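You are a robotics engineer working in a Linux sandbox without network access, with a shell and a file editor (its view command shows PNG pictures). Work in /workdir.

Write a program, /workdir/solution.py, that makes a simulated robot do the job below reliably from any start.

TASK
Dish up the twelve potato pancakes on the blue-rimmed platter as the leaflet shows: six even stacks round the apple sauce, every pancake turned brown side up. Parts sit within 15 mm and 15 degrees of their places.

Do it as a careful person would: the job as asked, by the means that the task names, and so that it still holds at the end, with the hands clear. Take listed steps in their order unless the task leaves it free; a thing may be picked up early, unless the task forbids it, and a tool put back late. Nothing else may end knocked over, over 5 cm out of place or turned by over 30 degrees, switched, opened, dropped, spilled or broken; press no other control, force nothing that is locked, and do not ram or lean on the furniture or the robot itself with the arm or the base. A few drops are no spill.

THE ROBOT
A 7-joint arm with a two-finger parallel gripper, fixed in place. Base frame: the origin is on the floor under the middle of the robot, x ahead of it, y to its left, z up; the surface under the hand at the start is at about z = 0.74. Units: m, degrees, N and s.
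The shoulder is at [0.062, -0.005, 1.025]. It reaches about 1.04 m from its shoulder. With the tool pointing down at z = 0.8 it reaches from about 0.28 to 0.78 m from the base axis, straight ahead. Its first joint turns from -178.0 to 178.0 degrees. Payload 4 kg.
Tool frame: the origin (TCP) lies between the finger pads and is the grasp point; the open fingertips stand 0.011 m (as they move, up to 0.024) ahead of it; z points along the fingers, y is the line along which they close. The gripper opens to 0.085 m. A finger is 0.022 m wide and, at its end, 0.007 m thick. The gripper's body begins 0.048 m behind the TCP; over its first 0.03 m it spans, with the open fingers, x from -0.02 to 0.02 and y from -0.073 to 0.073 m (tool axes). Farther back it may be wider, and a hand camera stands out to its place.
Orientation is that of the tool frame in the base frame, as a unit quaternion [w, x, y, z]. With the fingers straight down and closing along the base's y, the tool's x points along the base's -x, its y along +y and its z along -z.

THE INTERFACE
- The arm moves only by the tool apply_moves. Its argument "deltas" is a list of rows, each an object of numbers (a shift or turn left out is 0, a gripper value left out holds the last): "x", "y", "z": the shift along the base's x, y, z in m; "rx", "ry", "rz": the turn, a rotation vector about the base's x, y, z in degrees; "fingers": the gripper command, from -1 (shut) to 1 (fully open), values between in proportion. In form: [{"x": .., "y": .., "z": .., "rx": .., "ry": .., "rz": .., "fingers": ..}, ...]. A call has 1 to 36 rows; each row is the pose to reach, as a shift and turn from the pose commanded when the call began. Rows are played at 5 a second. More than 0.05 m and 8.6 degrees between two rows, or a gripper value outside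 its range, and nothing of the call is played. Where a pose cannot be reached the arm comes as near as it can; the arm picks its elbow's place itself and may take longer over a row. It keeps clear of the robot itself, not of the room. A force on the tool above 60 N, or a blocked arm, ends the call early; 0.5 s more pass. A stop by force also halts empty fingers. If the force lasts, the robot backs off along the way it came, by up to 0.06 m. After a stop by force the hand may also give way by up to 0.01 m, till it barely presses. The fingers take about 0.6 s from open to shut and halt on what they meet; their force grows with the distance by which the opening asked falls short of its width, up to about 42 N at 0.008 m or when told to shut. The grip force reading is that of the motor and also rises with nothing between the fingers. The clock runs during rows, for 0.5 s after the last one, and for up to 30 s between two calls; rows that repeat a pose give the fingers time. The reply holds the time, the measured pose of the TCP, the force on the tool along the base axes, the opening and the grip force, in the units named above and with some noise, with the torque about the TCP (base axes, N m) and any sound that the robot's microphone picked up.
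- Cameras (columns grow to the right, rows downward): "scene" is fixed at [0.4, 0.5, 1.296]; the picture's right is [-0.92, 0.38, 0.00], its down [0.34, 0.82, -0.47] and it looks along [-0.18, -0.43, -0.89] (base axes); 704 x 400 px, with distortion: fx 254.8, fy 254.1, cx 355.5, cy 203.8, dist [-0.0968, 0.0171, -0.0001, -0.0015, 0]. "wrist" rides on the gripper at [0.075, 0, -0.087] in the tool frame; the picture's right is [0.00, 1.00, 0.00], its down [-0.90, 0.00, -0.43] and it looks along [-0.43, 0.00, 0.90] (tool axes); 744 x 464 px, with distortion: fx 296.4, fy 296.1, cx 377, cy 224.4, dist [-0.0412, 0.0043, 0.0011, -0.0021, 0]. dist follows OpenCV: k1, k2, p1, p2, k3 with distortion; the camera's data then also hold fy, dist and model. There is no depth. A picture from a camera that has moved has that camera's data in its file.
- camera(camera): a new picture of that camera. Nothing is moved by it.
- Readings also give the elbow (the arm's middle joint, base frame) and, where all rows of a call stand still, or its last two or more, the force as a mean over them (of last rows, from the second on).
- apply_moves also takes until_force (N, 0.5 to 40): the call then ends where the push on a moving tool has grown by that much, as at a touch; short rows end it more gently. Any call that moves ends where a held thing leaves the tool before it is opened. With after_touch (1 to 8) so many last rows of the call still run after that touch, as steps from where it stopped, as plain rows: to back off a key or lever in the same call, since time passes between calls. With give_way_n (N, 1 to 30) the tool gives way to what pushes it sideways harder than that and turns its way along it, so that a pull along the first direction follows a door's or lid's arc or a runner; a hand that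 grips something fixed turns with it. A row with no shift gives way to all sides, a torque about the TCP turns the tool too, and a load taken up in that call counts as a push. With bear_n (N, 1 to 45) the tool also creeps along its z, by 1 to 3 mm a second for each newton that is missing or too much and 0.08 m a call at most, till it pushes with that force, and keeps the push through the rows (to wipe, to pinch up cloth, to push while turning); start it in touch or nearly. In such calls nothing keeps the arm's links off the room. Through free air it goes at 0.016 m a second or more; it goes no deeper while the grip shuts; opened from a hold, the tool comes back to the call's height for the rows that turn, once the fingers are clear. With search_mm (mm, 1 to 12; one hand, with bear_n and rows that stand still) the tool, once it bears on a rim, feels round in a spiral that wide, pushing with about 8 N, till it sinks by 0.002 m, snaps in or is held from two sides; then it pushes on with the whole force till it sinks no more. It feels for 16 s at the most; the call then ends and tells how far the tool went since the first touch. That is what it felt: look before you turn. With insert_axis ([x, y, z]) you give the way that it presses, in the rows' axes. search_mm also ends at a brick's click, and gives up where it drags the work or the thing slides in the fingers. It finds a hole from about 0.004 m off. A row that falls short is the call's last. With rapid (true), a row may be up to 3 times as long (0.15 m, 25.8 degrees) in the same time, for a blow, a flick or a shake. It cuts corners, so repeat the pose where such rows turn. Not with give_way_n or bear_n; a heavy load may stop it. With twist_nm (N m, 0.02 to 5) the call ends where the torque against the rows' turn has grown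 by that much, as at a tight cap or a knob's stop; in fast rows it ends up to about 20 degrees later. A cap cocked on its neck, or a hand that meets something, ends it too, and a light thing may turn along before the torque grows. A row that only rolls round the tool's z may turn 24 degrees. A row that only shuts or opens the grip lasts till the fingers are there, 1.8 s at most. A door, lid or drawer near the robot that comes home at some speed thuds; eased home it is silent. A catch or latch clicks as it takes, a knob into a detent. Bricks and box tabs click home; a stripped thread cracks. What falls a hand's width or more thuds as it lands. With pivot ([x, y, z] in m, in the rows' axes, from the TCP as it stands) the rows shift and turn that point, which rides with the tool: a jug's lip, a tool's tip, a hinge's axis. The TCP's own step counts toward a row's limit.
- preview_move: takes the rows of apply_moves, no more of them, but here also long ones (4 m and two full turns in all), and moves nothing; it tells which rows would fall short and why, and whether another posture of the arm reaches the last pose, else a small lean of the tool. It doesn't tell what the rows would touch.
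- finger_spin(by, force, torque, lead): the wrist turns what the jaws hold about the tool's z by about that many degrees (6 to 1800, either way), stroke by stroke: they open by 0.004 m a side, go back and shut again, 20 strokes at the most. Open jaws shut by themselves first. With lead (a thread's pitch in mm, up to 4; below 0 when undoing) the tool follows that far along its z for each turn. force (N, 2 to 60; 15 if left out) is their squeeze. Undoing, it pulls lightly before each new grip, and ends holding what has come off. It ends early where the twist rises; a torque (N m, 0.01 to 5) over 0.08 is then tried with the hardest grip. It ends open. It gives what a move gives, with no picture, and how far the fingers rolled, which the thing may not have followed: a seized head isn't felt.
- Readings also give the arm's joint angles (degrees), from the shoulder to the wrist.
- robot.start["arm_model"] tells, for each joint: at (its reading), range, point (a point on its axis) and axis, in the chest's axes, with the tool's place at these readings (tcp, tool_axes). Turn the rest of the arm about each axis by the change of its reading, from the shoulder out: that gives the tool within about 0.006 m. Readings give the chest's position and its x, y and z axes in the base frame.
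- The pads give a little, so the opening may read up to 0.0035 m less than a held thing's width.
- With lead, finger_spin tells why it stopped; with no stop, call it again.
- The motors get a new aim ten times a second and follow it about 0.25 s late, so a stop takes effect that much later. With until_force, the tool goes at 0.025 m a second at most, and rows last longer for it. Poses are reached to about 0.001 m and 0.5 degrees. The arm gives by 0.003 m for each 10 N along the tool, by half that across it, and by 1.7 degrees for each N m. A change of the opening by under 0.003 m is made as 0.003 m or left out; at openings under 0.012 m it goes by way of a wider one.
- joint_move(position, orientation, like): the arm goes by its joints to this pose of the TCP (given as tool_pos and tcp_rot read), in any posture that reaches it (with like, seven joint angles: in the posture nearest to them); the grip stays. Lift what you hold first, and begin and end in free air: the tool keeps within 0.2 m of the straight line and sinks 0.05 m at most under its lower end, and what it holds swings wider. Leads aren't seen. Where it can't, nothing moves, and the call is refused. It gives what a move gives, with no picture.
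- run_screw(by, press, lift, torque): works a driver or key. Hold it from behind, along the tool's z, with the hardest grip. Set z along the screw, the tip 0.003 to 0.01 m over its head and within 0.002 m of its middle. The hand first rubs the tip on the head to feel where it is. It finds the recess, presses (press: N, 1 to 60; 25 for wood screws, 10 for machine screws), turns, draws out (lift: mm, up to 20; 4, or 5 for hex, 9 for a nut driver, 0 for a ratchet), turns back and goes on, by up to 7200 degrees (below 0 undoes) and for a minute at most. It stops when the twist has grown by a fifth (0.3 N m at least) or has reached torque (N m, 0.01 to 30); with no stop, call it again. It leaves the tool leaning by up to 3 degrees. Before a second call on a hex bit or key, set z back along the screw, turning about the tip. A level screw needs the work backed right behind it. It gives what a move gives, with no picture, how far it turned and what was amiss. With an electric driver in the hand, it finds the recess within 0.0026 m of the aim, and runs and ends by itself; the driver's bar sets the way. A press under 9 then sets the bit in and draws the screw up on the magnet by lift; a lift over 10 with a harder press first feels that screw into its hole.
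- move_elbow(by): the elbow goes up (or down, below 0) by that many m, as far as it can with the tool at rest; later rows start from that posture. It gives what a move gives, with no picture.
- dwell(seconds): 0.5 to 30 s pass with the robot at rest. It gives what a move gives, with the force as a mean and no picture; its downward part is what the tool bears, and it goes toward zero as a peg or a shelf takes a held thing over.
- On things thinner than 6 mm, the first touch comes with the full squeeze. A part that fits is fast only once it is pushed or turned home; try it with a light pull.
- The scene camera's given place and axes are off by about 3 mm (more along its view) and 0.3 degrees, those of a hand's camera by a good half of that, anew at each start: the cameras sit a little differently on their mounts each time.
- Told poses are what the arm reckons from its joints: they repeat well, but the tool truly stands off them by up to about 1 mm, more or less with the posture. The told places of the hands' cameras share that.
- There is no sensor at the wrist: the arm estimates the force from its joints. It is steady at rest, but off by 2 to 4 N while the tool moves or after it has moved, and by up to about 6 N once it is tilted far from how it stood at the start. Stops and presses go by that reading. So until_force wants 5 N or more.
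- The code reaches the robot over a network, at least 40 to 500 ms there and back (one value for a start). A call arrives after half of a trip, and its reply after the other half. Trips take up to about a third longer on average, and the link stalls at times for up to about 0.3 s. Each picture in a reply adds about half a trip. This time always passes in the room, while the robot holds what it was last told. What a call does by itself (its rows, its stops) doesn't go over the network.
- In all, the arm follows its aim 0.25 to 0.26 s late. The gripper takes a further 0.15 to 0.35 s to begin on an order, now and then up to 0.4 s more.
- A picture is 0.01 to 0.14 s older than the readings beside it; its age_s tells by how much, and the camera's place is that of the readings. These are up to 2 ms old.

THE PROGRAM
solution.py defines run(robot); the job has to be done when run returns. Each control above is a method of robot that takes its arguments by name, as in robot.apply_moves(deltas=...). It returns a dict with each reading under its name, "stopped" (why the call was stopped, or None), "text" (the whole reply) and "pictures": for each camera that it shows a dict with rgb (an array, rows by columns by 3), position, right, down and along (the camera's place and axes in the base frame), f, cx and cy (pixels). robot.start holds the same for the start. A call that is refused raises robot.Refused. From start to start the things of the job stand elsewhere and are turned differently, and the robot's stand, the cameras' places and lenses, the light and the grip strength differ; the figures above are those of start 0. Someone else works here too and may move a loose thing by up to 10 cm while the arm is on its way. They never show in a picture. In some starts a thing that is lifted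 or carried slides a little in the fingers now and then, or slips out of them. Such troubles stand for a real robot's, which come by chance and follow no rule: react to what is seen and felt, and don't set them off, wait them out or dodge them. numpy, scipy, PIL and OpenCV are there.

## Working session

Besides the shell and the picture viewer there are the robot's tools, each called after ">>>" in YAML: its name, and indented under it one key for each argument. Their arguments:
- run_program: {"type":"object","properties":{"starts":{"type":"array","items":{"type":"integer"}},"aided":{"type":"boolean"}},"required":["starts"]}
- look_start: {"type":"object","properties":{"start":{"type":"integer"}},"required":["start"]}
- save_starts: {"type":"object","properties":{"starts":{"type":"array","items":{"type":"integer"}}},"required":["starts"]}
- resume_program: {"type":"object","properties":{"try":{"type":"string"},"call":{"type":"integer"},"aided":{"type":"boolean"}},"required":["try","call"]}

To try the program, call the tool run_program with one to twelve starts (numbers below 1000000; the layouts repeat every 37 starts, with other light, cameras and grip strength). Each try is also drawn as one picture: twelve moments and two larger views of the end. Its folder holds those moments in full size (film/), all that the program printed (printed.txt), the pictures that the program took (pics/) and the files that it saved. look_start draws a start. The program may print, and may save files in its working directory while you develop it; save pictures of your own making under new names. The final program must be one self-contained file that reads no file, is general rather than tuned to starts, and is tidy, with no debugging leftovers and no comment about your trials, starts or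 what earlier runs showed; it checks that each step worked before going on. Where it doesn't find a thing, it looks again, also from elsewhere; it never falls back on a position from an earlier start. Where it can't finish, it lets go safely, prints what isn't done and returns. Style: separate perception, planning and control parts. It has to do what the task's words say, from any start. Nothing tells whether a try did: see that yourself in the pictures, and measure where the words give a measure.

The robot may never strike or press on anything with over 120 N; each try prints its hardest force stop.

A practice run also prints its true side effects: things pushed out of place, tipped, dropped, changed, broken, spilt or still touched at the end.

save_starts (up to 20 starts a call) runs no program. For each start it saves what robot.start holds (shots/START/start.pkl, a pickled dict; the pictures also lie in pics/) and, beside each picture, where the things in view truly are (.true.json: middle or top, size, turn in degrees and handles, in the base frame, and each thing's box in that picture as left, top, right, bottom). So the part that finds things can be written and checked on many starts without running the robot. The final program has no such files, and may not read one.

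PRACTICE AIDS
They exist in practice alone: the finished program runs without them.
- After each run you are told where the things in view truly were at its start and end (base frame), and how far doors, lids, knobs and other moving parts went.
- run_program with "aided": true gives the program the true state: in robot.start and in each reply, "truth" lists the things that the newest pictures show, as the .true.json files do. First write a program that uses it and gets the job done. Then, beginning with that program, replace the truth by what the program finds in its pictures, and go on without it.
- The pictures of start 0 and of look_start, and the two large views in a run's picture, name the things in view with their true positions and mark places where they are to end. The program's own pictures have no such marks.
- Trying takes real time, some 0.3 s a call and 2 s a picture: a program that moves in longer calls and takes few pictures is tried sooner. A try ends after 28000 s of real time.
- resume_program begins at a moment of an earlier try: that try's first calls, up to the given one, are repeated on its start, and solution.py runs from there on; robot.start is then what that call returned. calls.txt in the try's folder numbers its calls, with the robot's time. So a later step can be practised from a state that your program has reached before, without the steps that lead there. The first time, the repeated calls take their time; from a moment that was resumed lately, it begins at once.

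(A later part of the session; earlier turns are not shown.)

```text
go 28.3 [0.1397, 0.4256, 0.8758] F [-0.2, -1.2, 0.7] op 0.0852 0.0 [94.8, 18.9, 13.4, 133.9, -53.4, -2.4, 42.2] None []
go 29.8 [0.2521, 0.3875, 0.8782] F [-0.8, -0.4, 0.2] op 0.0852 0.1 [42.6, 19.9, -20.2, 133.3, -24.4, -2.0, 36.3] None []
go 32.8 [0.4951, 0.2793, 0.9495] F [-0.9, 0.0, 0.0] op 0.0852 0.0 [27.6, 33.1, -8.5, 79.5, 5.3, 67.8, 62.4] None []
elbow down 35.2 [0.4952, 0.2792, 0.9494] F [-0.8, -1.7, 0.4] op 0.0852 0.1 [3.4, 44.7, -57.2, 78.5, 37.5, 76.8, 37.9] None []
[0.352, 0.0091, 1.3281]
elbow up 37.4 [0.4951, 0.2794, 0.9496] F [0.8, -0.2, 0.3] op 0.0852 0.1 [21.7, 34.2, -18.8, 79.3, 11.5, 68.5, 57.5] None []
time_s: 37.4
tool_pos: [0.4951, 0.2794, 0.9496]
tcp_rot: [0.001, 0.648, 0.762, -0.001]
force: [0.8, -0.2, 0.3]
torque: [0.02, 0.13, -0.07]
opening: 0.0852
grasp_force: 0.1
joint angles: [21.7, 34.2, -18.8, 79.3, 11.5, 68.5, 57.5]
elbow: [0.2799, 0.081, 1.3741]
out of reach, approached as far as the arm can: row 1
chest position: [-0.0001, 0.0003, 1.0248]
chest axes: [[1.0, 0.0, 0.0], [0.0, 1.0, 0.0], [0.0, 0.0, 1.0]]

start 19: the program ran to its end; ended at 43 s after 30 calls; force stops 0; side effects: none; picture: runs/007_start19/film.png
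truly, at the start (base frame, m): round platter middle [0.458, -0.149, 0.748], turned -93.0 degrees; apple sauce cup middle [0.63, -0.285, 0.76], turned -90.0 degrees; fried potato pancake middle [0.307, 0.199, 0.764], turned 118.0 degrees; fried potato pancake middle [0.33, 0.1, 0.764], turned -50.0 degrees; fried potato pancake middle [0.43, 0.179, 0.764], turned -3.0 degrees; fried potato pancake middle [0.419, 0.089, 0.764], turned 44.0 degrees; fried potato pancake middle [0.574, 0.169, 0.76], turned 75.0 degrees; fried potato pancake middle [0.509, 0.079, 0.764], turned 138.0 degrees; fried potato pancake middle [0.354, -0.358, 0.764], turned -169.0 degrees; fried potato pancake middle [0.352, -0.448, 0.764], turned -122.0 degrees; fried potato pancake middle [0.444, -0.359, 0.764], turned -75.0 degrees; fried potato pancake middle [0.442, -0.449, 0.764], turned -28.0 degrees; fried potato pancake middle [0.534, -0.361, 0.764], turned 19.0 degrees; fried potato pancake middle [0.504, -0.57, 0.746], turned -81.0 degrees; draining rack middle [0.443, -0.404, 0.749], turned -91.0 degrees
truly, at the end (base frame, m): round platter middle [0.458, -0.149, 0.748], turned -93.0 degrees; apple sauce cup middle [0.63, -0.285, 0.76], turned -90.0 degrees; fried potato pancake middle [0.307, 0.199, 0.764], turned 118.0 degrees; fried potato pancake middle [0.33, 0.1, 0.764], turned -50.0 degrees; fried potato pancake middle [0.43, 0.179, 0.764], turned -3.0 degrees; fried potato pancake middle [0.419, 0.089, 0.764], turned 44.0 degrees; fried potato pancake middle [0.574, 0.169, 0.76], turned 75.0 degrees; fried potato pancake middle [0.509, 0.079, 0.764], turned 138.0 degrees; fried potato pancake middle [0.354, -0.358, 0.764], turned -169.0 degrees; fried potato pancake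 middle [0.352, -0.448, 0.764], turned -122.0 degrees; fried potato pancake middle [0.444, -0.359, 0.764], turned -75.0 degrees; fried potato pancake middle [0.442, -0.449, 0.764], turned -28.0 degrees; fried potato pancake middle [0.534, -0.361, 0.764], turned 19.0 degrees; fried potato pancake middle [0.504, -0.57, 0.746], turned -81.0 degrees; draining rack middle [0.443, -0.404, 0.749], turned -91.0 degrees; draining rack middle [0.425, 0.134, 0.749], turned -97.0 degrees
-2.0] op 0.0852 0.0 [16.2, -17.5, 25.7, 116.9, 13.6, 58.0, -15.5] None []
go 8.4 [0.2878, -0.2985, 1.0815] F [1.6, 2.7, -2.4] op 0.0852 0.1 [24.4, -20.7, 68.3, 108.6, 11.4, 59.1, 21.3] None []
every row is in reach
go 9.3 [0.2692, -0.2744, 1.0812] F [0.0, -0.2, -2.8] op 0.0852 0.1 [16.0, -23.5, 57.6, 112.3, 13.5, 59.9, 17.6] None []
go 11.9 [0.4831, -0.4453, 0.8776] F [0.4, 2.8, -3.0] op 0.0852 0.0 [117.5, -36.6, 157.8, 101.2, 48.2, 20.0, -46.7] None []
go 13.6 [0.388, -0.5198, 0.8769] F [0.2, 1.5, -0.3] op 0.0852 0.0 [96.6, -38.7, 148.0, 101.6, 47.7, 19.4, -31.5] None []
go 14.7 [0.3687, -0.4954, 0.9295] F [0.7, 2.0, -2.0] op 0.0852 0.1 [89.9, -31.6, 140.4, 104.5, 40.8, 24.3, -25.5] None []
go 21.3 [0.3308, -0.2427, 0.8797] F [1.0, 1.4, -1.1] op 0.0852 0.1 [132.7, -11.9, 174.2, 145.2, 142.3, 8.8, -150.0] None []
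go 22.8 [0.3159, -0.2524, 0.8812] F [-0.2, 2.0, -0.5] op 0.0852 0.1 [127.9, -10.8, 174.9, 145.2, 158.5, 5.7, -161.5] None []
go 24.3 [0.3074, -0.2486, 0.8946] F [0.2, 1.4, -1.0] op 0.0852 0.1 [127.9, -7.0, 176.5, 145.2, 154.9, 1.8, -156.8] None []
go 27.1 [0.5569, -0.1805, 0.8767] F [-0.8, 1.9, -1.0] op 0.0852 0.1 [133.6, -31.1, 144.8, 118.2, 80.0, 20.8, -80.0] None []
go 28.6 [0.5034, -0.2898, 0.8763] F [0.8, 3.0, -1.9] op 0.0852 0.0 [111.0, -33.0, 138.7, 118.2, 72.7, 15.6, -56.1] None []
go 29.8 [0.475, -0.2985, 0.9314] F [1.1, 3.2, -2.0] op 0.0852 0.1 [93.7, -30.1, 119.6, 117.7, 57.4, 24.7, -38.7] None []
go 33.4 [0.4494, 0.191, 0.8764] F [0.4, 1.7, -2.4] op 0.0852 0.0 [162.9, -29.7, 121.7, 134.9, 97.8, 31.1, -102.4] None []
go 34.9 [0.487, 0.0763, 0.8772] F [-0.3, 2.7, -2.0] op 0.0852 0.1 [140.7, -27.5, 126.0, 134.7, 99.1, 15.8, -82.5] None []
go 38.0 [0.458, -0.1475, 0.9506] F [1.0, 1.7, -0.4] op 0.0852 0.0 [109.9, -49.5, 92.6, 100.5, 49.8, 80.6, 26.1] None []
elbow down 39.1 [0.4581, -0.1481, 0.9497] F [1.6, 1.4, 0.1] op 0.0852 0.0 [110.6, -56.5, 84.8, 100.6, 56.1, 88.0, 19.8] None []
[0.1931, -0.3212, 1.2629]
elbow up 42.8 [0.4583, -0.1482, 0.95] F [2.0, 0.8, -0.2] op 0.0852 0.1 [152.7, -21.0, 175.5, 99.3, 1.4, 59.5, 74.5] None []
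time_s: 42.8
tool_pos: [0.4583, -0.1482, 0.95]
tcp_rot: [0.0, 0.898, 0.439, 0.004]
force: [2.0, 0.8, -0.2]
torque: [-0.12, 0.22, -0.13]
opening: 0.0852
grasp_force: 0.1
joint angles: [152.7, -21.0, 175.5, 99.3, 1.4, 59.5, 74.5]
elbow: [0.202, -0.0531, 1.4181]
out of reach, approached as far as the arm can: row 1
chest position: [0.0, -0.0001, 1.0248]
chest axes: [[1.0, 0.0, 0.0], [0.0, 1.0, 0.0], [0.0, 0.0, 1.0]]

start 22: the program ran to its end; ended at 53 s after 35 calls; force stops 0; side effects: none; picture: runs/007_start22/film.png
truly, at the start (base frame, m): round platter middle [0.47, -0.056, 0.748], turned -89.0 degrees; apple sauce cup middle [0.634, -0.148, 0.76], turned -88.0 degrees; fried potato pancake middle [0.409, 0.321, 0.764], turned 19.0 degrees; fried potato pancake middle [0.386, 0.217, 0.764], turned -56.0 degrees; fried potato pancake middle [0.494, 0.284, 0.764], turned -9.0 degrees; fried potato pancake middle [0.474, 0.196, 0.764], turned 38.0 degrees; fried potato pancake middle [0.582, 0.264, 0.764], turned 85.0 degrees; fried potato pancake middle [0.561, 0.176, 0.764], turned 132.0 degrees; fried potato pancake middle [0.357, -0.269, 0.764], turned -169.0 degrees; fried potato pancake middle [0.467, -0.472, 0.746], turned -31.0 degrees; fried potato pancake middle [0.335, -0.411, 0.761], turned 131.0 degrees; fried potato pancake middle [0.446, -0.36, 0.764], turned -28.0 degrees; fried potato pancake middle [0.6, -0.278, 0.756], turned 12.0 degrees; fried potato pancake middle [0.566, -0.43, 0.755], turned -62.0 degrees; draining rack middle [0.484, 0.24, 0.749], turned -103.0 degrees
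truly, at the end (base frame, m): round platter middle [0.47, -0.056, 0.748], turned -89.0 degrees; apple sauce cup middle [0.634, -0.148, 0.76], turned -88.0 degrees; fried potato pancake middle [0.409, 0.321, 0.764], turned 19.0 degrees; fried potato pancake middle [0.386, 0.217, 0.764], turned -56.0 degrees; fried potato pancake middle [0.494, 0.284, 0.764], turned -9.0 degrees; fried potato pancake middle [0.474, 0.196, 0.764], turned 38.0 degrees; fried potato pancake middle [0.582, 0.264, 0.764], turned 85.0 degrees; fried potato pancake middle [0.561, 0.176, 0.764], turned 132.0 degrees; fried potato pancake middle [0.357, -0.269, 0.764], turned -169.0 degrees; fried potato pancake middle [0.467, -0.472, 0.746], turned -31.0 degrees; fried potato pancake middle [0.335, -0.411, 0.761], turned 131.0 degrees; fried potato pancake middle [0.446, -0.36, 0.764], turned -28.0 degrees; fried potato pancake middle [0.6, -0.278, 0.756], turned 12.0 degrees; fried potato pancake middle [0.566, -0.43, 0.755], turned -62.0 degrees; draining rack middle [0.446, -0.315, 0.749], turned -91.0 degrees; draining rack middle [0.484, 0.24, 0.749], turned -103.0 degrees
0.877] F [-1.5, 1.9, 0.1] op 0.0851 0.0 [-28.7, 14.7, 15.6, 141.6, -29.1, -5.9, 16.5] None []
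go 21.8 [0.2237, -0.3525, 0.8779] F [-0.6, 3.3, -1.5] op 0.0851 0.1 [-91.2, 16.5, -23.9, 140.2, 2.8, -4.7, 10.8] None []
go 23.5 [0.2038, -0.3299, 0.9297] F [-2.7, 1.4, -1.6] op 0.0851 0.1 [-131.9, 7.2, -61.5, 138.6, -9.8, 9.1, 25.1] None []
go 26.2 [0.4402, -0.3477, 0.8763] F [-3.3, -0.8, 1.3] op 0.0851 0.1 [-36.9, 25.9, 3.8, 119.5, 29.9, 6.0, -38.3] None []
go 27.9 [0.3484, -0.427, 0.8782] F [-2.3, 0.5, -2.2] op 0.0851 0.1 [-72.7, 27.2, -18.2, 118.8, 32.2, 6.4, -21.6] None []
go 29.3 [0.3219, -0.4131, 0.9298] F [-1.8, 0.3, -2.2] op 0.0851 0.0 [-88.7, 20.7, -34.4, 119.2, 26.4, 15.0, -13.9] None []
go 31.7 [0.5288, -0.1738, 0.8769] F [-2.8, 1.5, -1.2] op 0.0851 0.2 [-13.6, 24.4, 5.1, 122.3, 34.7, 4.7, -43.8] None []
go 33.7 [0.4725, -0.2803, 0.8782] F [-3.1, 2.4, -1.2] op 0.0851 0.0 [-52.6, 25.9, -19.5, 121.8, 38.2, 5.0, -27.0] None []
go 35.2 [0.4435, -0.2725, 0.9291] F [-0.1, -0.4, -1.8] op 0.0851 0.1 [-73.5, 20.3, -42.4, 122.1, 35.5, 15.0, -22.7] None []
go 37.2 [0.5417, -0.0623, 0.8779] F [-2.7, -0.6, -2.0] op 0.0851 0.0 [-1.3, 23.1, 3.9, 124.6, 48.8, 4.5, -58.1] None []
go 38.8 [0.5112, -0.1786, 0.8772] F [-3.2, 2.1, -0.6] op 0.0851 0.0 [-39.0, 24.6, -18.1, 124.6, 52.5, 3.2, -41.4] None []
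go 40.4 [0.4862, -0.1945, 0.9295] F [-4.1, 1.6, -2.6] op 0.0851 0.0 [-67.1, 21.6, -47.9, 122.4, 41.5, 16.0, -26.1] None []
go 43.2 [0.3897, -0.0242, 0.9076] F [-1.1, -1.0, -2.9] op 0.0851 0.0 [-77.5, 11.4, -71.2, 145.0, 59.3, 3.8, -43.0] None []
go 45.1 [0.3889, -0.0222, 0.9076] F [-1.4, 1.2, -4.0] op 0.0851 0.0 [-80.3, 14.0, -75.9, 144.8, 67.5, 6.5, -50.8] None []
go 47.9 [0.4699, -0.0555, 0.95] F [-1.6, 1.0, -1.8] op 0.0851 0.0 [-53.9, 48.8, -85.4, 99.2, 49.5, 80.5, 23.3] None []
elbow down 49.2 [0.4697, -0.0555, 0.9499] F [-2.6, 1.3, -1.4] op 0.0851 0.1 [-53.3, 58.1, -96.1, 99.3, 57.6, 90.2, 15.4] None []
[0.2611, -0.291, 1.2528]
elbow up 52.4 [0.4697, -0.0557, 0.95] F [-2.3, 1.5, -3.2] op 0.0851 0.0 [-27.8, 22.5, -27.2, 100.2, 11.7, 60.1, 59.6] None []
time_s: 52.4
tool_pos: [0.4697, -0.0557, 0.95]
tcp_rot: [0.001, 0.852, 0.524, 0.001]
force: [-2.3, 1.5, -3.2]
torque: [-0.15, -0.44, -0.03]
opening: 0.0851
grasp_force: 0.0
joint angles: [-27.8, 22.5, -27.2, 100.2, 11.7, 60.1, 59.6]
elbow: [0.197, -0.0787, 1.4149]
out of reach, approached as far as the arm can: row 1
chest position: [0.0001, -0.0001, 1.0247]
chest axes: [[1.0, 0.0, 0.0], [0.0, 1.0, 0.0], [0.0, 0.0, 1.0]]

start 26: the program ran to its end; ended at 49 s after 35 calls; force stops 0; side effects: none; picture: runs/007_start26/film.png
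truly, at the start (base frame, m): round platter middle [0.475, 0.242, 0.748], turned 58.0 degrees; apple sauce cup middle [0.711, 0.317, 0.76], turned -44.0 degrees; fried potato pancake middle [0.122, 0.439, 0.76], turned 10.0 degrees; fried potato pancake middle [0.256, 0.373, 0.764], turned -1.0 degrees; fried potato pancake middle [0.263, 0.5, 0.764], turned 46.0 degrees; fried potato pancake middle [0.323, 0.433, 0.764], turned 93.0 degrees; fried potato pancake middle [0.318, 0.578, 0.764], turned 13.0 degrees; fried potato pancake middle [0.39, 0.493, 0.764], turned -173.0 degrees; fried potato pancake middle [0.594, 0.049, 0.764], turned -123.0 degrees; fried potato pancake middle [0.758, -0.047, 0.746], turned -153.0 degrees; fried potato pancake middle [0.624, 0.161, 0.758], turned -137.0 degrees; fried potato pancake middle [0.721, 0.049, 0.764], turned 18.0 degrees; fried potato pancake middle [0.755, 0.219, 0.761], turned -149.0 degrees; fried potato pancake middle [0.804, 0.107, 0.764], turned -54.0 degrees; draining rack middle [0.293, 0.466, 0.749], turned -48.0 degrees
truly, at the end (base frame, m): round platter middle [0.475, 0.242, 0.748], turned 58.0 degrees; apple sauce cup middle [0.711, 0.317, 0.76], turned -44.0 degrees; fried potato pancake middle [0.122, 0.439, 0.76], turned 10.0 degrees; fried potato pancake middle [0.256, 0.373, 0.764], turned -1.0 degrees; fried potato pancake middle [0.263, 0.5, 0.764], turned 46.0 degrees; fried potato pancake middle [0.323, 0.433, 0.764], turned 93.0 degrees; fried potato pancake middle [0.318, 0.578, 0.764], turned 13.0 degrees; fried potato pancake middle [0.39, 0.493, 0.764], turned -173.0 degrees; fried potato pancake middle [0.594, 0.049, 0.764], turned -123.0 degrees; fried potato pancake middle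 [0.758, -0.047, 0.746], turned -153.0 degrees; fried potato pancake middle [0.624, 0.161, 0.758], turned -137.0 degrees; fried potato pancake middle [0.721, 0.049, 0.764], turned 18.0 degrees; fried potato pancake middle [0.755, 0.219, 0.761], turned -149.0 degrees; fried potato pancake middle [0.804, 0.107, 0.764], turned -54.0 degrees; draining rack middle [0.293, 0.466, 0.749], turned -48.0 degrees; draining rack middle [0.689, 0.081, 0.749], turned -45.0 degrees
 0.8781] F [-3.7, -0.2, -0.9] op 0.0852 0.0 [27.5, 35.9, 35.4, 106.1, -54.8, 20.4, 41.3] None []
go 18.8 [0.6425, -0.0983, 0.8765] F [-2.2, 0.4, -1.2] op 0.0852 0.2 [6.4, 34.2, 26.3, 106.6, -60.7, 21.1, 61.9] None []
go 20.7 [0.6134, -0.1076, 0.9298] F [-2.4, 0.6, -0.5] op 0.0852 0.0 [11.9, 27.3, 35.9, 108.1, -52.2, 28.1, 55.4] None []
go 23.9 [0.5011, 0.1877, 0.878] F [-1.2, 1.2, 0.9] op 0.0852 0.0 [41.8, 23.0, 20.1, 126.4, -56.6, 3.8, 46.5] None []
go 25.3 [0.5327, 0.0729, 0.8775] F [-2.1, 1.8, 0.7] op 0.0852 0.0 [-1.0, 22.9, -7.7, 125.8, -50.5, 3.1, 60.5] None []
go 26.8 [0.506, 0.0594, 0.9289] F [-1.0, 1.5, -0.7] op 0.0852 0.0 [12.6, 12.6, 11.4, 126.9, -39.8, 14.6, 50.2] None []
go 29.5 [0.5846, 0.3216, 0.8775] F [-1.1, 1.4, 0.2] op 0.0852 0.0 [48.8, 36.1, 23.4, 101.1, -34.5, 17.6, 23.5] None []
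go 31.6 [0.6363, 0.2163, 0.8772] F [-1.0, 0.3, 0.5] op 0.0852 0.0 [26.2, 35.1, 11.3, 100.8, -34.9, 17.6, 38.4] None []
go 33.6 [0.623, 0.1888, 0.9295] F [-3.0, 1.3, -0.9] op 0.0852 0.1 [27.3, 28.2, 16.4, 101.7, -33.0, 24.7, 38.3] None []
go 38.2 [0.27, 0.2749, 0.891] F [-0.7, 0.1, 1.0] op 0.0852 0.1 [-9.4, 34.0, -85.7, 145.0, -84.6, -40.0, 83.0] None []
go 39.1 [0.2697, 0.274, 0.891] F [-1.0, 0.9, 1.0] op 0.0852 0.1 [-10.0, 34.0, -85.9, 145.1, -84.5, -39.6, 83.6] None []
go 40.3 [0.2651, 0.2442, 0.9303] F [-0.3, 0.2, 0.4] op 0.0852 0.0 [-31.7, 31.7, -105.8, 144.1, -103.3, -38.5, 103.5] None []
go 41.7 [0.2429, 0.255, 0.9255] F [0.2, 0.1, 1.1] op 0.0852 0.0 [-38.8, 15.3, -101.7, 144.9, -115.0, -18.2, 117.7] None []
go 43.7 [0.231, 0.2673, 0.9191] F [-0.7, -0.1, 0.8] op 0.0852 0.1 [-35.3, 8.2, -92.8, 144.8, -141.3, -8.6, 148.3] None []
go 46.9 [0.4423, 0.2453, 0.9454] F [-0.7, -0.4, 0.5] op 0.0852 0.0 [-3.3, 82.3, -122.4, 95.2, -100.9, -117.4, 175.4] None []
elbow down 47.8 [0.4423, 0.2453, 0.9459] F [-0.7, -0.4, 0.5] op 0.0852 0.1 [-3.3, 82.2, -122.4, 95.3, -100.9, -117.4, 175.4] None []
[0.4749, -0.0389, 1.0873]
elbow up 48.7 [0.4423, 0.2453, 0.9458] F [-0.7, -0.4, 0.5] op 0.0852 0.1 [-3.3, 82.2, -122.4, 95.3, -100.9, -117.4, 175.4] None []
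time_s: 48.7
tool_pos: [0.4423, 0.2453, 0.9458]
tcp_rot: [-0.019, 0.692, 0.721, 0.029]
force: [-0.7, -0.4, 0.5]
torque: [0.06, -0.09, 0.04]
opening: 0.0852
grasp_force: 0.1
joint angles: [-3.3, 82.2, -122.4, 95.3, -100.9, -117.4, 175.4]
elbow: [0.4749, -0.0389, 1.0873]
out of reach, approached as far as the arm can: row 1
chest position: [-0.0001, -0.0, 1.0248]
chest axes: [[1.0, 0.0, 0.0], [0.0, 1.0, 0.0], [0.0, 0.0, 1.0]]

start 31: the program ran to its end; ended at 43 s after 30 calls; force stops 0; side effects: none; picture: runs/007_start31/film.png
truly, at the start (base frame, m): round platter middle [0.49, 0.265, 0.748], turned 53.0 degrees; apple sauce cup middle [0.722, 0.312, 0.76], turned -52.0 degrees; fried potato pancake middle [0.17, 0.458, 0.764], turned -55.0 degrees; fried potato pancake middle [0.221, 0.384, 0.764], turned -8.0 degrees; fried potato pancake middle [0.244, 0.509, 0.764], turned 39.0 degrees; fried potato pancake middle [0.295, 0.435, 0.764], turned 86.0 degrees; fried potato pancake middle [0.32, 0.608, 0.764], turned -50.0 degrees; fried potato pancake middle [0.369, 0.487, 0.764], turned 180.0 degrees; fried potato pancake middle [0.572, 0.058, 0.764], turned -123.0 degrees; fried potato pancake middle [0.736, -0.066, 0.746], turned -74.0 degrees; fried potato pancake middle [0.593, 0.159, 0.763], turned 53.0 degrees; fried potato pancake middle [0.699, 0.059, 0.764], turned 18.0 degrees; fried potato pancake middle [0.698, 0.186, 0.764], turned 65.0 degrees; fried potato pancake middle [0.801, 0.131, 0.764], turned 143.0 degrees; draining rack middle [0.667, 0.09, 0.749], turned -45.0 degrees
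truly, at the end (base frame, m): round platter middle [0.49, 0.265, 0.748], turned 53.0 degrees; apple sauce cup middle [0.722, 0.312, 0.76], turned -52.0 degrees; fried potato pancake middle [0.17, 0.458, 0.764], turned -55.0 degrees; fried potato pancake middle [0.221, 0.384, 0.764], turned -8.0 degrees; fried potato pancake middle [0.244, 0.509, 0.764], turned 39.0 degrees; fried potato pancake middle [0.295, 0.435, 0.764], turned 86.0 degrees; fried potato pancake middle [0.32, 0.608, 0.764], turned -50.0 degrees; fried potato pancake middle [0.369, 0.487, 0.764], turned 180.0 degrees; fried potato pancake middle [0.572, 0.058, 0.764], turned -123.0 degrees; fried potato pancake middle [0.736, -0.066, 0.746], turned -74.0 degrees; fried potato pancake middle [0.593, 0.159, 0.763], turned 53.0 degrees; fried potato pancake middle [0.699, 0.059, 0.764], turned 18.0 degrees; fried potato pancake middle [0.698, 0.186, 0.764], turned 65.0 degrees; fried potato pancake middle [0.801, 0.131, 0.764], turned 143.0 degrees; draining rack middle [0.667, 0.09, 0.749], turned -45.0 degrees; draining rack middle [0.27, 0.472, 0.749], turned -55.0 degrees
None []
go 9.2 [0.3988, 0.2095, 1.0809] F [-2.0, -2.0, 1.2] op 0.0852 0.2 [45.0, -3.5, 12.8, 107.6, 1.1, 53.8, -1.0] None []
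go 11.2 [0.5043, 0.0376, 1.0814] F [-1.4, 0.0, 0.5] op 0.0852 0.0 [25.2, 5.4, 32.5, 99.2, -18.8, 59.7, 45.7] None []
every row is in reach
go 13.0 [0.4747, 0.0405, 1.0808] F [-2.8, -1.5, 0.0] op 0.0852 0.0 [26.7, 0.8, 31.2, 103.6, -15.3, 58.4, 42.2] None []
go 15.2 [0.63, 0.0039, 0.8769] F [-1.2, -2.1, 1.3] op 0.0852 0.0 [22.2, 32.5, 28.0, 110.1, -46.9, 14.6, 35.5] None []
go 16.5 [0.6197, -0.1137, 0.8785] F [-0.8, -0.1, 2.1] op 0.0852 0.1 [-3.1, 31.0, 15.4, 109.6, -51.4, 15.9, 55.7] None []
go 17.7 [0.591, -0.1227, 0.9296] F [-1.2, 1.4, 0.8] op 0.0852 0.1 [1.5, 23.5, 23.7, 111.2, -43.5, 22.8, 49.4] None []
go 20.1 [0.4682, 0.1851, 0.8768] F [-2.1, -0.4, 0.3] op 0.0852 0.0 [40.8, 20.1, 15.7, 131.4, -47.9, -0.2, 37.1] None []
go 21.6 [0.5043, 0.0692, 0.8781] F [-0.6, 1.0, 1.0] op 0.0852 0.0 [-9.4, 21.2, -17.2, 130.3, -32.8, -0.1, 44.3] None []
go 22.8 [0.4768, 0.0564, 0.9305] F [0.0, 1.8, 1.4] op 0.0852 0.0 [-5.5, 9.6, -8.5, 130.8, -29.4, 11.9, 41.4] None []
go 25.2 [0.5963, 0.319, 0.8763] F [-2.7, -0.2, -0.2] op 0.0852 0.0 [41.5, 36.1, 14.1, 99.3, -18.4, 16.1, 9.7] None []
go 26.6 [0.6468, 0.2102, 0.8772] F [-1.9, -0.9, 1.0] op 0.0852 0.1 [18.7, 35.7, 1.7, 99.0, -17.9, 16.2, 23.7] None []
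go 27.8 [0.6345, 0.1816, 0.9295] F [-2.7, -0.5, 0.0] op 0.0852 0.1 [16.2, 28.9, 2.1, 99.6, -16.7, 22.8, 24.5] None []
go 34.3 [0.269, 0.2706, 0.8935] F [0.1, 1.1, 0.5] op 0.0852 0.1 [-12.3, 32.1, -85.9, 145.0, 94.3, 36.4, -92.2] None []
go 35.2 [0.2687, 0.2706, 0.8936] F [-0.3, -0.1, -0.2] op 0.0852 0.1 [-13.4, 32.5, -86.2, 144.7, 93.4, 35.7, -90.3] None []
go 38.1 [0.4892, 0.265, 0.9495] F [-1.6, -0.1, 0.0] op 0.0852 0.0 [-4.9, 58.3, -84.9, 81.1, 57.6, 90.2, 23.9] None []
elbow down 39.4 [0.4893, 0.2647, 0.9491] F [-2.4, 0.3, 1.0] op 0.0852 0.1 [-4.3, 66.6, -97.3, 81.5, 67.6, 99.8, 18.0] None []
[0.4411, -0.042, 1.1979]
elbow up 43.1 [0.4897, 0.265, 0.9498] F [-1.6, -2.9, -0.5] op 0.0852 0.1 [25.5, 31.5, -9.8, 82.4, 5.7, 66.5, 62.5] None []
time_s: 43.1
tool_pos: [0.4897, 0.265, 0.9498]
tcp_rot: [0.001, 0.651, 0.759, 0.0]
force: [-1.6, -2.9, -0.5]
torque: [0.37, -0.23, 0.02]
opening: 0.0852
grasp_force: 0.1
joint angles: [25.5, 31.5, -9.8, 82.4, 5.7, 66.5, 62.5]
elbow: [0.2598, 0.09, 1.3838]
out of reach, approached as far as the arm can: row 1
chest position: [0.0001, 0.0001, 1.0248]
chest axes: [[1.0, 0.0, 0.0], [0.0, 1.0, 0.0], [0.0, 0.0, 1.0]]

start 32: the program ran to its end; ended at 46 s after 35 calls; force stops 0; side effects: none; picture: runs/007_start32/film.png
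truly, at the start (base frame, m): round platter middle [0.397, 0.318, 0.748], turned -40.0 degrees; apple sauce cup middle [0.627, 0.338, 0.76], turned -50.0 degrees; fried potato pancake middle [0.078, 0.509, 0.764], turned 155.0 degrees; fried potato pancake middle [0.171, 0.432, 0.764], turned -2.0 degrees; fried potato pancake middle [0.179, 0.559, 0.764], turned 45.0 degrees; fried potato pancake middle [0.238, 0.491, 0.764], turned 92.0 degrees; fried potato pancake middle [0.227, 0.676, 0.759], turned -155.0 degrees; fried potato pancake middle [0.306, 0.55, 0.764], turned -174.0 degrees; fried potato pancake middle [0.488, 0.085, 0.764], turned -123.0 degrees; fried potato pancake middle [0.661, 0.004, 0.746], turned -146.0 degrees; fried potato pancake middle [0.571, 0.207, 0.764], turned 62.0 degrees; fried potato pancake middle [0.615, 0.085, 0.764], turned 18.0 degrees; fried potato pancake middle [0.542, 0.007, 0.764], turned -134.0 degrees; fried potato pancake middle [0.726, 0.106, 0.757], turned 55.0 degrees; draining rack middle [0.209, 0.525, 0.749], turned -49.0 degrees
truly, at the end (base frame, m): round platter middle [0.397, 0.318, 0.748], turned -40.0 degrees; apple sauce cup middle [0.627, 0.338, 0.76], turned -50.0 degrees; fried potato pancake middle [0.078, 0.509, 0.764], turned 155.0 degrees; fried potato pancake middle [0.171, 0.432, 0.764], turned -2.0 degrees; fried potato pancake middle [0.179, 0.559, 0.764], turned 45.0 degrees; fried potato pancake middle [0.238, 0.491, 0.764], turned 92.0 degrees; fried potato pancake middle [0.227, 0.676, 0.759], turned -155.0 degrees; fried potato pancake middle [0.306, 0.55, 0.764], turned -174.0 degrees; fried potato pancake middle [0.488, 0.085, 0.764], turned -123.0 degrees; fried potato pancake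 middle [0.661, 0.004, 0.746], turned -146.0 degrees; fried potato pancake middle [0.571, 0.207, 0.764], turned 62.0 degrees; fried potato pancake middle [0.615, 0.085, 0.764], turned 18.0 degrees; fried potato pancake middle [0.542, 0.007, 0.764], turned -134.0 degrees; fried potato pancake middle [0.726, 0.106, 0.757], turned 55.0 degrees; draining rack middle [0.583, 0.117, 0.749], turned -45.0 degrees; draining rack middle [0.209, 0.525, 0.749], turned -49.0 degrees
9, 108.6, -3.9, 57.5, 33.6] None []
go 14.6 [0.5483, 0.0638, 0.8765] F [-1.4, 1.4, 0.2] op 0.0851 0.0 [31.5, 25.2, 27.6, 124.0, -63.3, 7.9, 52.6] None []
go 16.1 [0.5503, -0.057, 0.8779] F [-2.4, 1.6, -0.3] op 0.0851 0.1 [-4.1, 23.8, 7.9, 123.7, -71.9, 9.3, 80.3] None []
go 17.2 [0.5212, -0.0614, 0.9301] F [-1.7, 2.1, -0.7] op 0.0851 0.0 [9.7, 14.7, 26.1, 125.1, -50.1, 18.0, 59.5] None []
go 18.9 [0.6069, 0.1476, 0.8769] F [-1.9, 1.4, -1.0] op 0.0851 0.1 [38.5, 32.6, 30.1, 110.5, -49.1, 15.6, 37.1] None []
go 20.5 [0.6253, 0.0287, 0.877] F [-1.2, 1.0, -0.9] op 0.0851 0.0 [10.2, 30.5, 13.7, 111.0, -52.3, 14.3, 57.2] None []
go 21.6 [0.5986, 0.0137, 0.9304] F [-2.2, 2.2, -2.1] op 0.0851 0.0 [15.4, 22.6, 22.8, 112.5, -43.8, 21.8, 50.2] None []
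go 24.7 [0.5012, 0.332, 0.8776] F [-2.0, 0.9, 1.7] op 0.0851 0.1 [56.5, 30.2, 24.0, 113.4, -42.4, 11.4, 31.9] None []
go 26.0 [0.5624, 0.2294, 0.8772] F [-2.9, 0.6, -0.1] op 0.0851 0.1 [27.2, 29.1, 7.5, 112.9, -45.3, 12.1, 51.8] None []
go 27.9 [0.5496, 0.2027, 0.9297] F [-1.4, 1.3, 0.6] op 0.0851 0.0 [31.0, 21.5, 16.1, 113.3, -38.3, 20.7, 46.5] None []
go 30.8 [0.2049, 0.4727, 0.8768] F [0.0, 0.4, 1.4] op 0.0851 0.2 [89.3, 24.4, 17.5, 123.6, -35.4, 4.2, 25.4] None []
go 32.3 [0.3161, 0.4237, 0.8779] F [0.1, 1.7, 0.9] op 0.0851 0.0 [49.2, 24.4, -8.0, 122.8, -29.1, 4.1, 38.9] None []
go 33.4 [0.3089, 0.3945, 0.9297] F [-2.2, 0.5, -1.0] op 0.0851 0.1 [55.5, 14.4, 2.5, 124.0, -30.4, 14.0, 40.4] None []
go 36.2 [0.1435, 0.5822, 0.8772] F [-2.3, 1.8, 1.9] op 0.0851 0.1 [95.2, 32.8, 16.5, 106.6, -23.6, 12.6, 14.3] None []
go 38.2 [0.2562, 0.5539, 0.8765] F [1.0, 0.6, 0.7] op 0.0851 0.0 [70.9, 32.4, 3.7, 106.0, -25.9, 13.4, 31.6] None []
go 40.7 [0.397, 0.317, 0.9508] F [-0.8, 2.9, -1.1] op 0.0851 0.0 [47.0, 25.6, 5.7, 91.7, -2.7, 62.7, 67.8] None []
elbow down 43.4 [0.3964, 0.3178, 0.9503] F [-2.2, 1.4, -1.4] op 0.0851 0.1 [82.0, 36.8, 64.1, 93.0, -34.4, 72.3, 96.9] None []
[0.1049, 0.2531, 1.358]
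elbow up 45.8 [0.3969, 0.3178, 0.9506] F [-1.3, 0.3, -1.0] op 0.0851 0.1 [55.3, 26.1, 17.8, 91.9, -8.6, 63.3, 73.1] None []
time_s: 45.8
tool_pos: [0.3969, 0.3178, 0.9506]
tcp_rot: [0.0, 0.585, 0.811, 0.0]
force: [-1.3, 0.3, -1.0]
torque: [-0.15, -0.12, 0.08]
opening: 0.0851
grasp_force: 0.1
joint angles: [55.3, 26.1, 17.8, 91.9, -8.6, 63.3, 73.1]
elbow: [0.171, 0.15, 1.402]
out of reach, approached as far as the arm can: row 1
chest position: [0.0001, -0.0001, 1.0249]
chest axes: [[1.0, 0.0, 0.0], [0.0, 1.0, 0.0], [0.0, 0.0, 1.0]]
```

```bash
cd /workdir; ls runs; tail -32 $(ls -d runs/*_start15 | tail -1)/printed.txt | cut -c1-200
```

```text
002_start1
004_start0
005_start0
006_start0
007_start0
007_start12
007_start14
007_start15
007_start19
007_start22
007_start26
007_start31
007_start32
007_start5
jm 8.5 [0.2985, 0.3892, 1.081] F [-0.5, -1.1, -0.1] op 0.0852 0.1 [71.0, 6.9, 4.9, 96.8, 13.7, 58.7, -39.0] None []
go 11.1 [0.406, 0.2208, 1.0812] F [-1.5, -2.6, -0.5] op 0.0852 0.0 [51.3, -2.0, 18.7, 106.1, 0.5, 53.9, -0.1] None []
go 13.0 [0.5132, 0.0512, 1.0814] F [-0.5, -2.3, 0.0] op 0.0852 0.0 [29.1, 7.3, 36.0, 97.5, -20.7, 60.8, 46.4] None []
every row is in reach
go 14.8 [0.4836, 0.0487, 1.0812] F [0.1, -0.2, 0.1] op 0.0852 0.1 [30.5, 2.5, 35.2, 102.0, -17.1, 59.3, 43.7] None []
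go 17.3 [0.7588, 0.1326, 0.8769] F [-1.5, -0.9, -0.1] op 0.0852 0.0 [29.6, 47.9, 32.6, 79.9, -40.3, 31.7, 23.1] None []
go 18.7 [0.7735, 0.0142, 0.8774] F [-2.1, -1.5, 0.2] op 0.0852 0.2 [14.2, 46.8, 26.7, 80.1, -45.0, 32.0, 39.3] None []
go 19.9 [0.7458, 0.0008, 0.9307] F [-1.3, -0.5, 0.0] op 0.0852 0.1 [15.0, 39.8, 29.1, 83.3, -41.4, 35.6, 38.0] None []
go 22.3 [0.5923, 0.3209, 0.8758] F [-1.3, -1.0, -1.5] op 0.0852 0.1 [50.6, 37.6, 27.1, 99.7, -39.0, 19.6, 26.8] None []
go 23.8 [0.643, 0.2119, 0.8778] F [0.1, -0.4, -1.1] op 0.0852 0.2 [28.0, 35.8, 15.5, 99.8, -42.0, 19.9, 44.6] None []
go 24.9 [0.6331, 0.184, 0.9312] F [0.0, -1.1, -0.8] op 0.0852 0.0 [28.0, 29.3, 19.4, 100.1, -37.5, 26.8, 42.5] None []
go 28.3 [0.1397, 0.4256, 0.8758] F [-0.2, -1.2, 0.7] op 0.0852 0.0 [94.8, 18.9, 13.4, 133.9, -53.4, -2.4, 42.2] None []
go 29.8 [0.2521, 0.3875, 0.8782] F [-0.8, -0.4, 0.2] op 0.0852 0.1 [42.6, 19.9, -20.2, 133.3, -24.4, -2.0, 36.3] None []
go 32.8 [0.4951, 0.2793, 0.9495] F [-0.9, 0.0, 0.0] op 0.0852 0.0 [27.6, 33.1, -8.5, 79.5, 5.3, 67.8, 62.4] None []
elbow down 35.2 [0.4952, 0.2792, 0.9494] F [-0.8, -1.7, 0.4] op 0.0852 0.1 [3.4, 44.7, -57.2, 78.5, 37.5, 76.8, 37.9] None []
[0.352, 0.0091, 1.3281]
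elbow up 37.4 [0.4951, 0.2794, 0.9496] F [0.8, -0.2, 0.3] op 0.0852 0.1 [21.7, 34.2, -18.8, 79.3, 11.5, 68.5, 57.5] None []
time_s: 37.4
tool_pos: [0.4951, 0.2794, 0.9496]
tcp_rot: [0.001, 0.648, 0.762, -0.001]
force: [0.8, -0.2, 0.3]
torque: [0.02, 0.13, -0.07]
opening: 0.0852
grasp_force: 0.1
joint angles: [21.7, 34.2, -18.8, 79.3, 11.5, 68.5, 57.5]
elbow: [0.2799, 0.081, 1.3741]
out of reach, approached as far as the arm can: row 1
chest position: [-0.0001, 0.0003, 1.0248]
chest axes: [[1.0, 0.0, 0.0], [0.0, 1.0, 0.0], [0.0, 0.0, 1.0]]
```

```bash
cd /workdir; cat > my/data.py <<'E'
import pickle,glob,cv2,numpy as np
def load():
    D={}
    for f in sorted(glob.glob('/workdir/runs/007_start*/data.pkl')):
        d=pickle.load(open(f,'rb'))
        for e in d['log']: e['cam']['rgb']=cv2.imdecode(e['cam']['png'],1)
        T=[]
        for t in d['all']:
            if all(t['name']!=u['name'] or np.linalg.norm(np.subtract(t['centre'],u['centre']))>0.02 for u in T): T.append(t)
        d['all']=T
        D[int(f.split('start')[1].split('/')[0])]=d
    return D
if __name__=='__main__':
    D=load(); ims=[]
    for k in (0,15,22,26):
        L=D[k]['log']
        ims.append(np.hstack([cv2.resize(L[i]['cam']['rgb'][:,:,::-1],(496,309),interpolation=cv2.INTER_AREA) for i in (0,2,5,8)]))
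    cv2.imwrite('my/m.png',np.vstack(ims))
    for k,d in D.items(): print(k,[(t['name'],t['centre'],t['yaw']) for t in d['all'] if 'leaflet' in t['name']])
E
python3 my/data.py
```

```text
0 [('pancake platter leaflet', [0.671, 0.543, 0.873], -53.0)]
12 [('pancake platter leaflet', [0.655, 0.694, 0.873], -56.0)]
14 [('pancake platter leaflet', [0.713, 0.649, 0.873], -46.0)]
15 [('pancake platter leaflet', [0.755, 0.561, 0.873], -27.0)]
19 [('pancake platter leaflet', [0.808, -0.285, 0.873], -97.0)]
22 [('pancake platter leaflet', [0.857, -0.013, 0.873], -93.0)]
26 [('pancake platter leaflet', [0.834, 0.459, 0.873], -46.0)]
31 [('pancake platter leaflet', [0.773, 0.579, 0.873], -36.0)]
32 [('pancake platter leaflet', [0.701, 0.534, 0.873], -39.0)]
5 [('pancake platter leaflet', [0.826, -0.151, 0.873], -84.0)]
```

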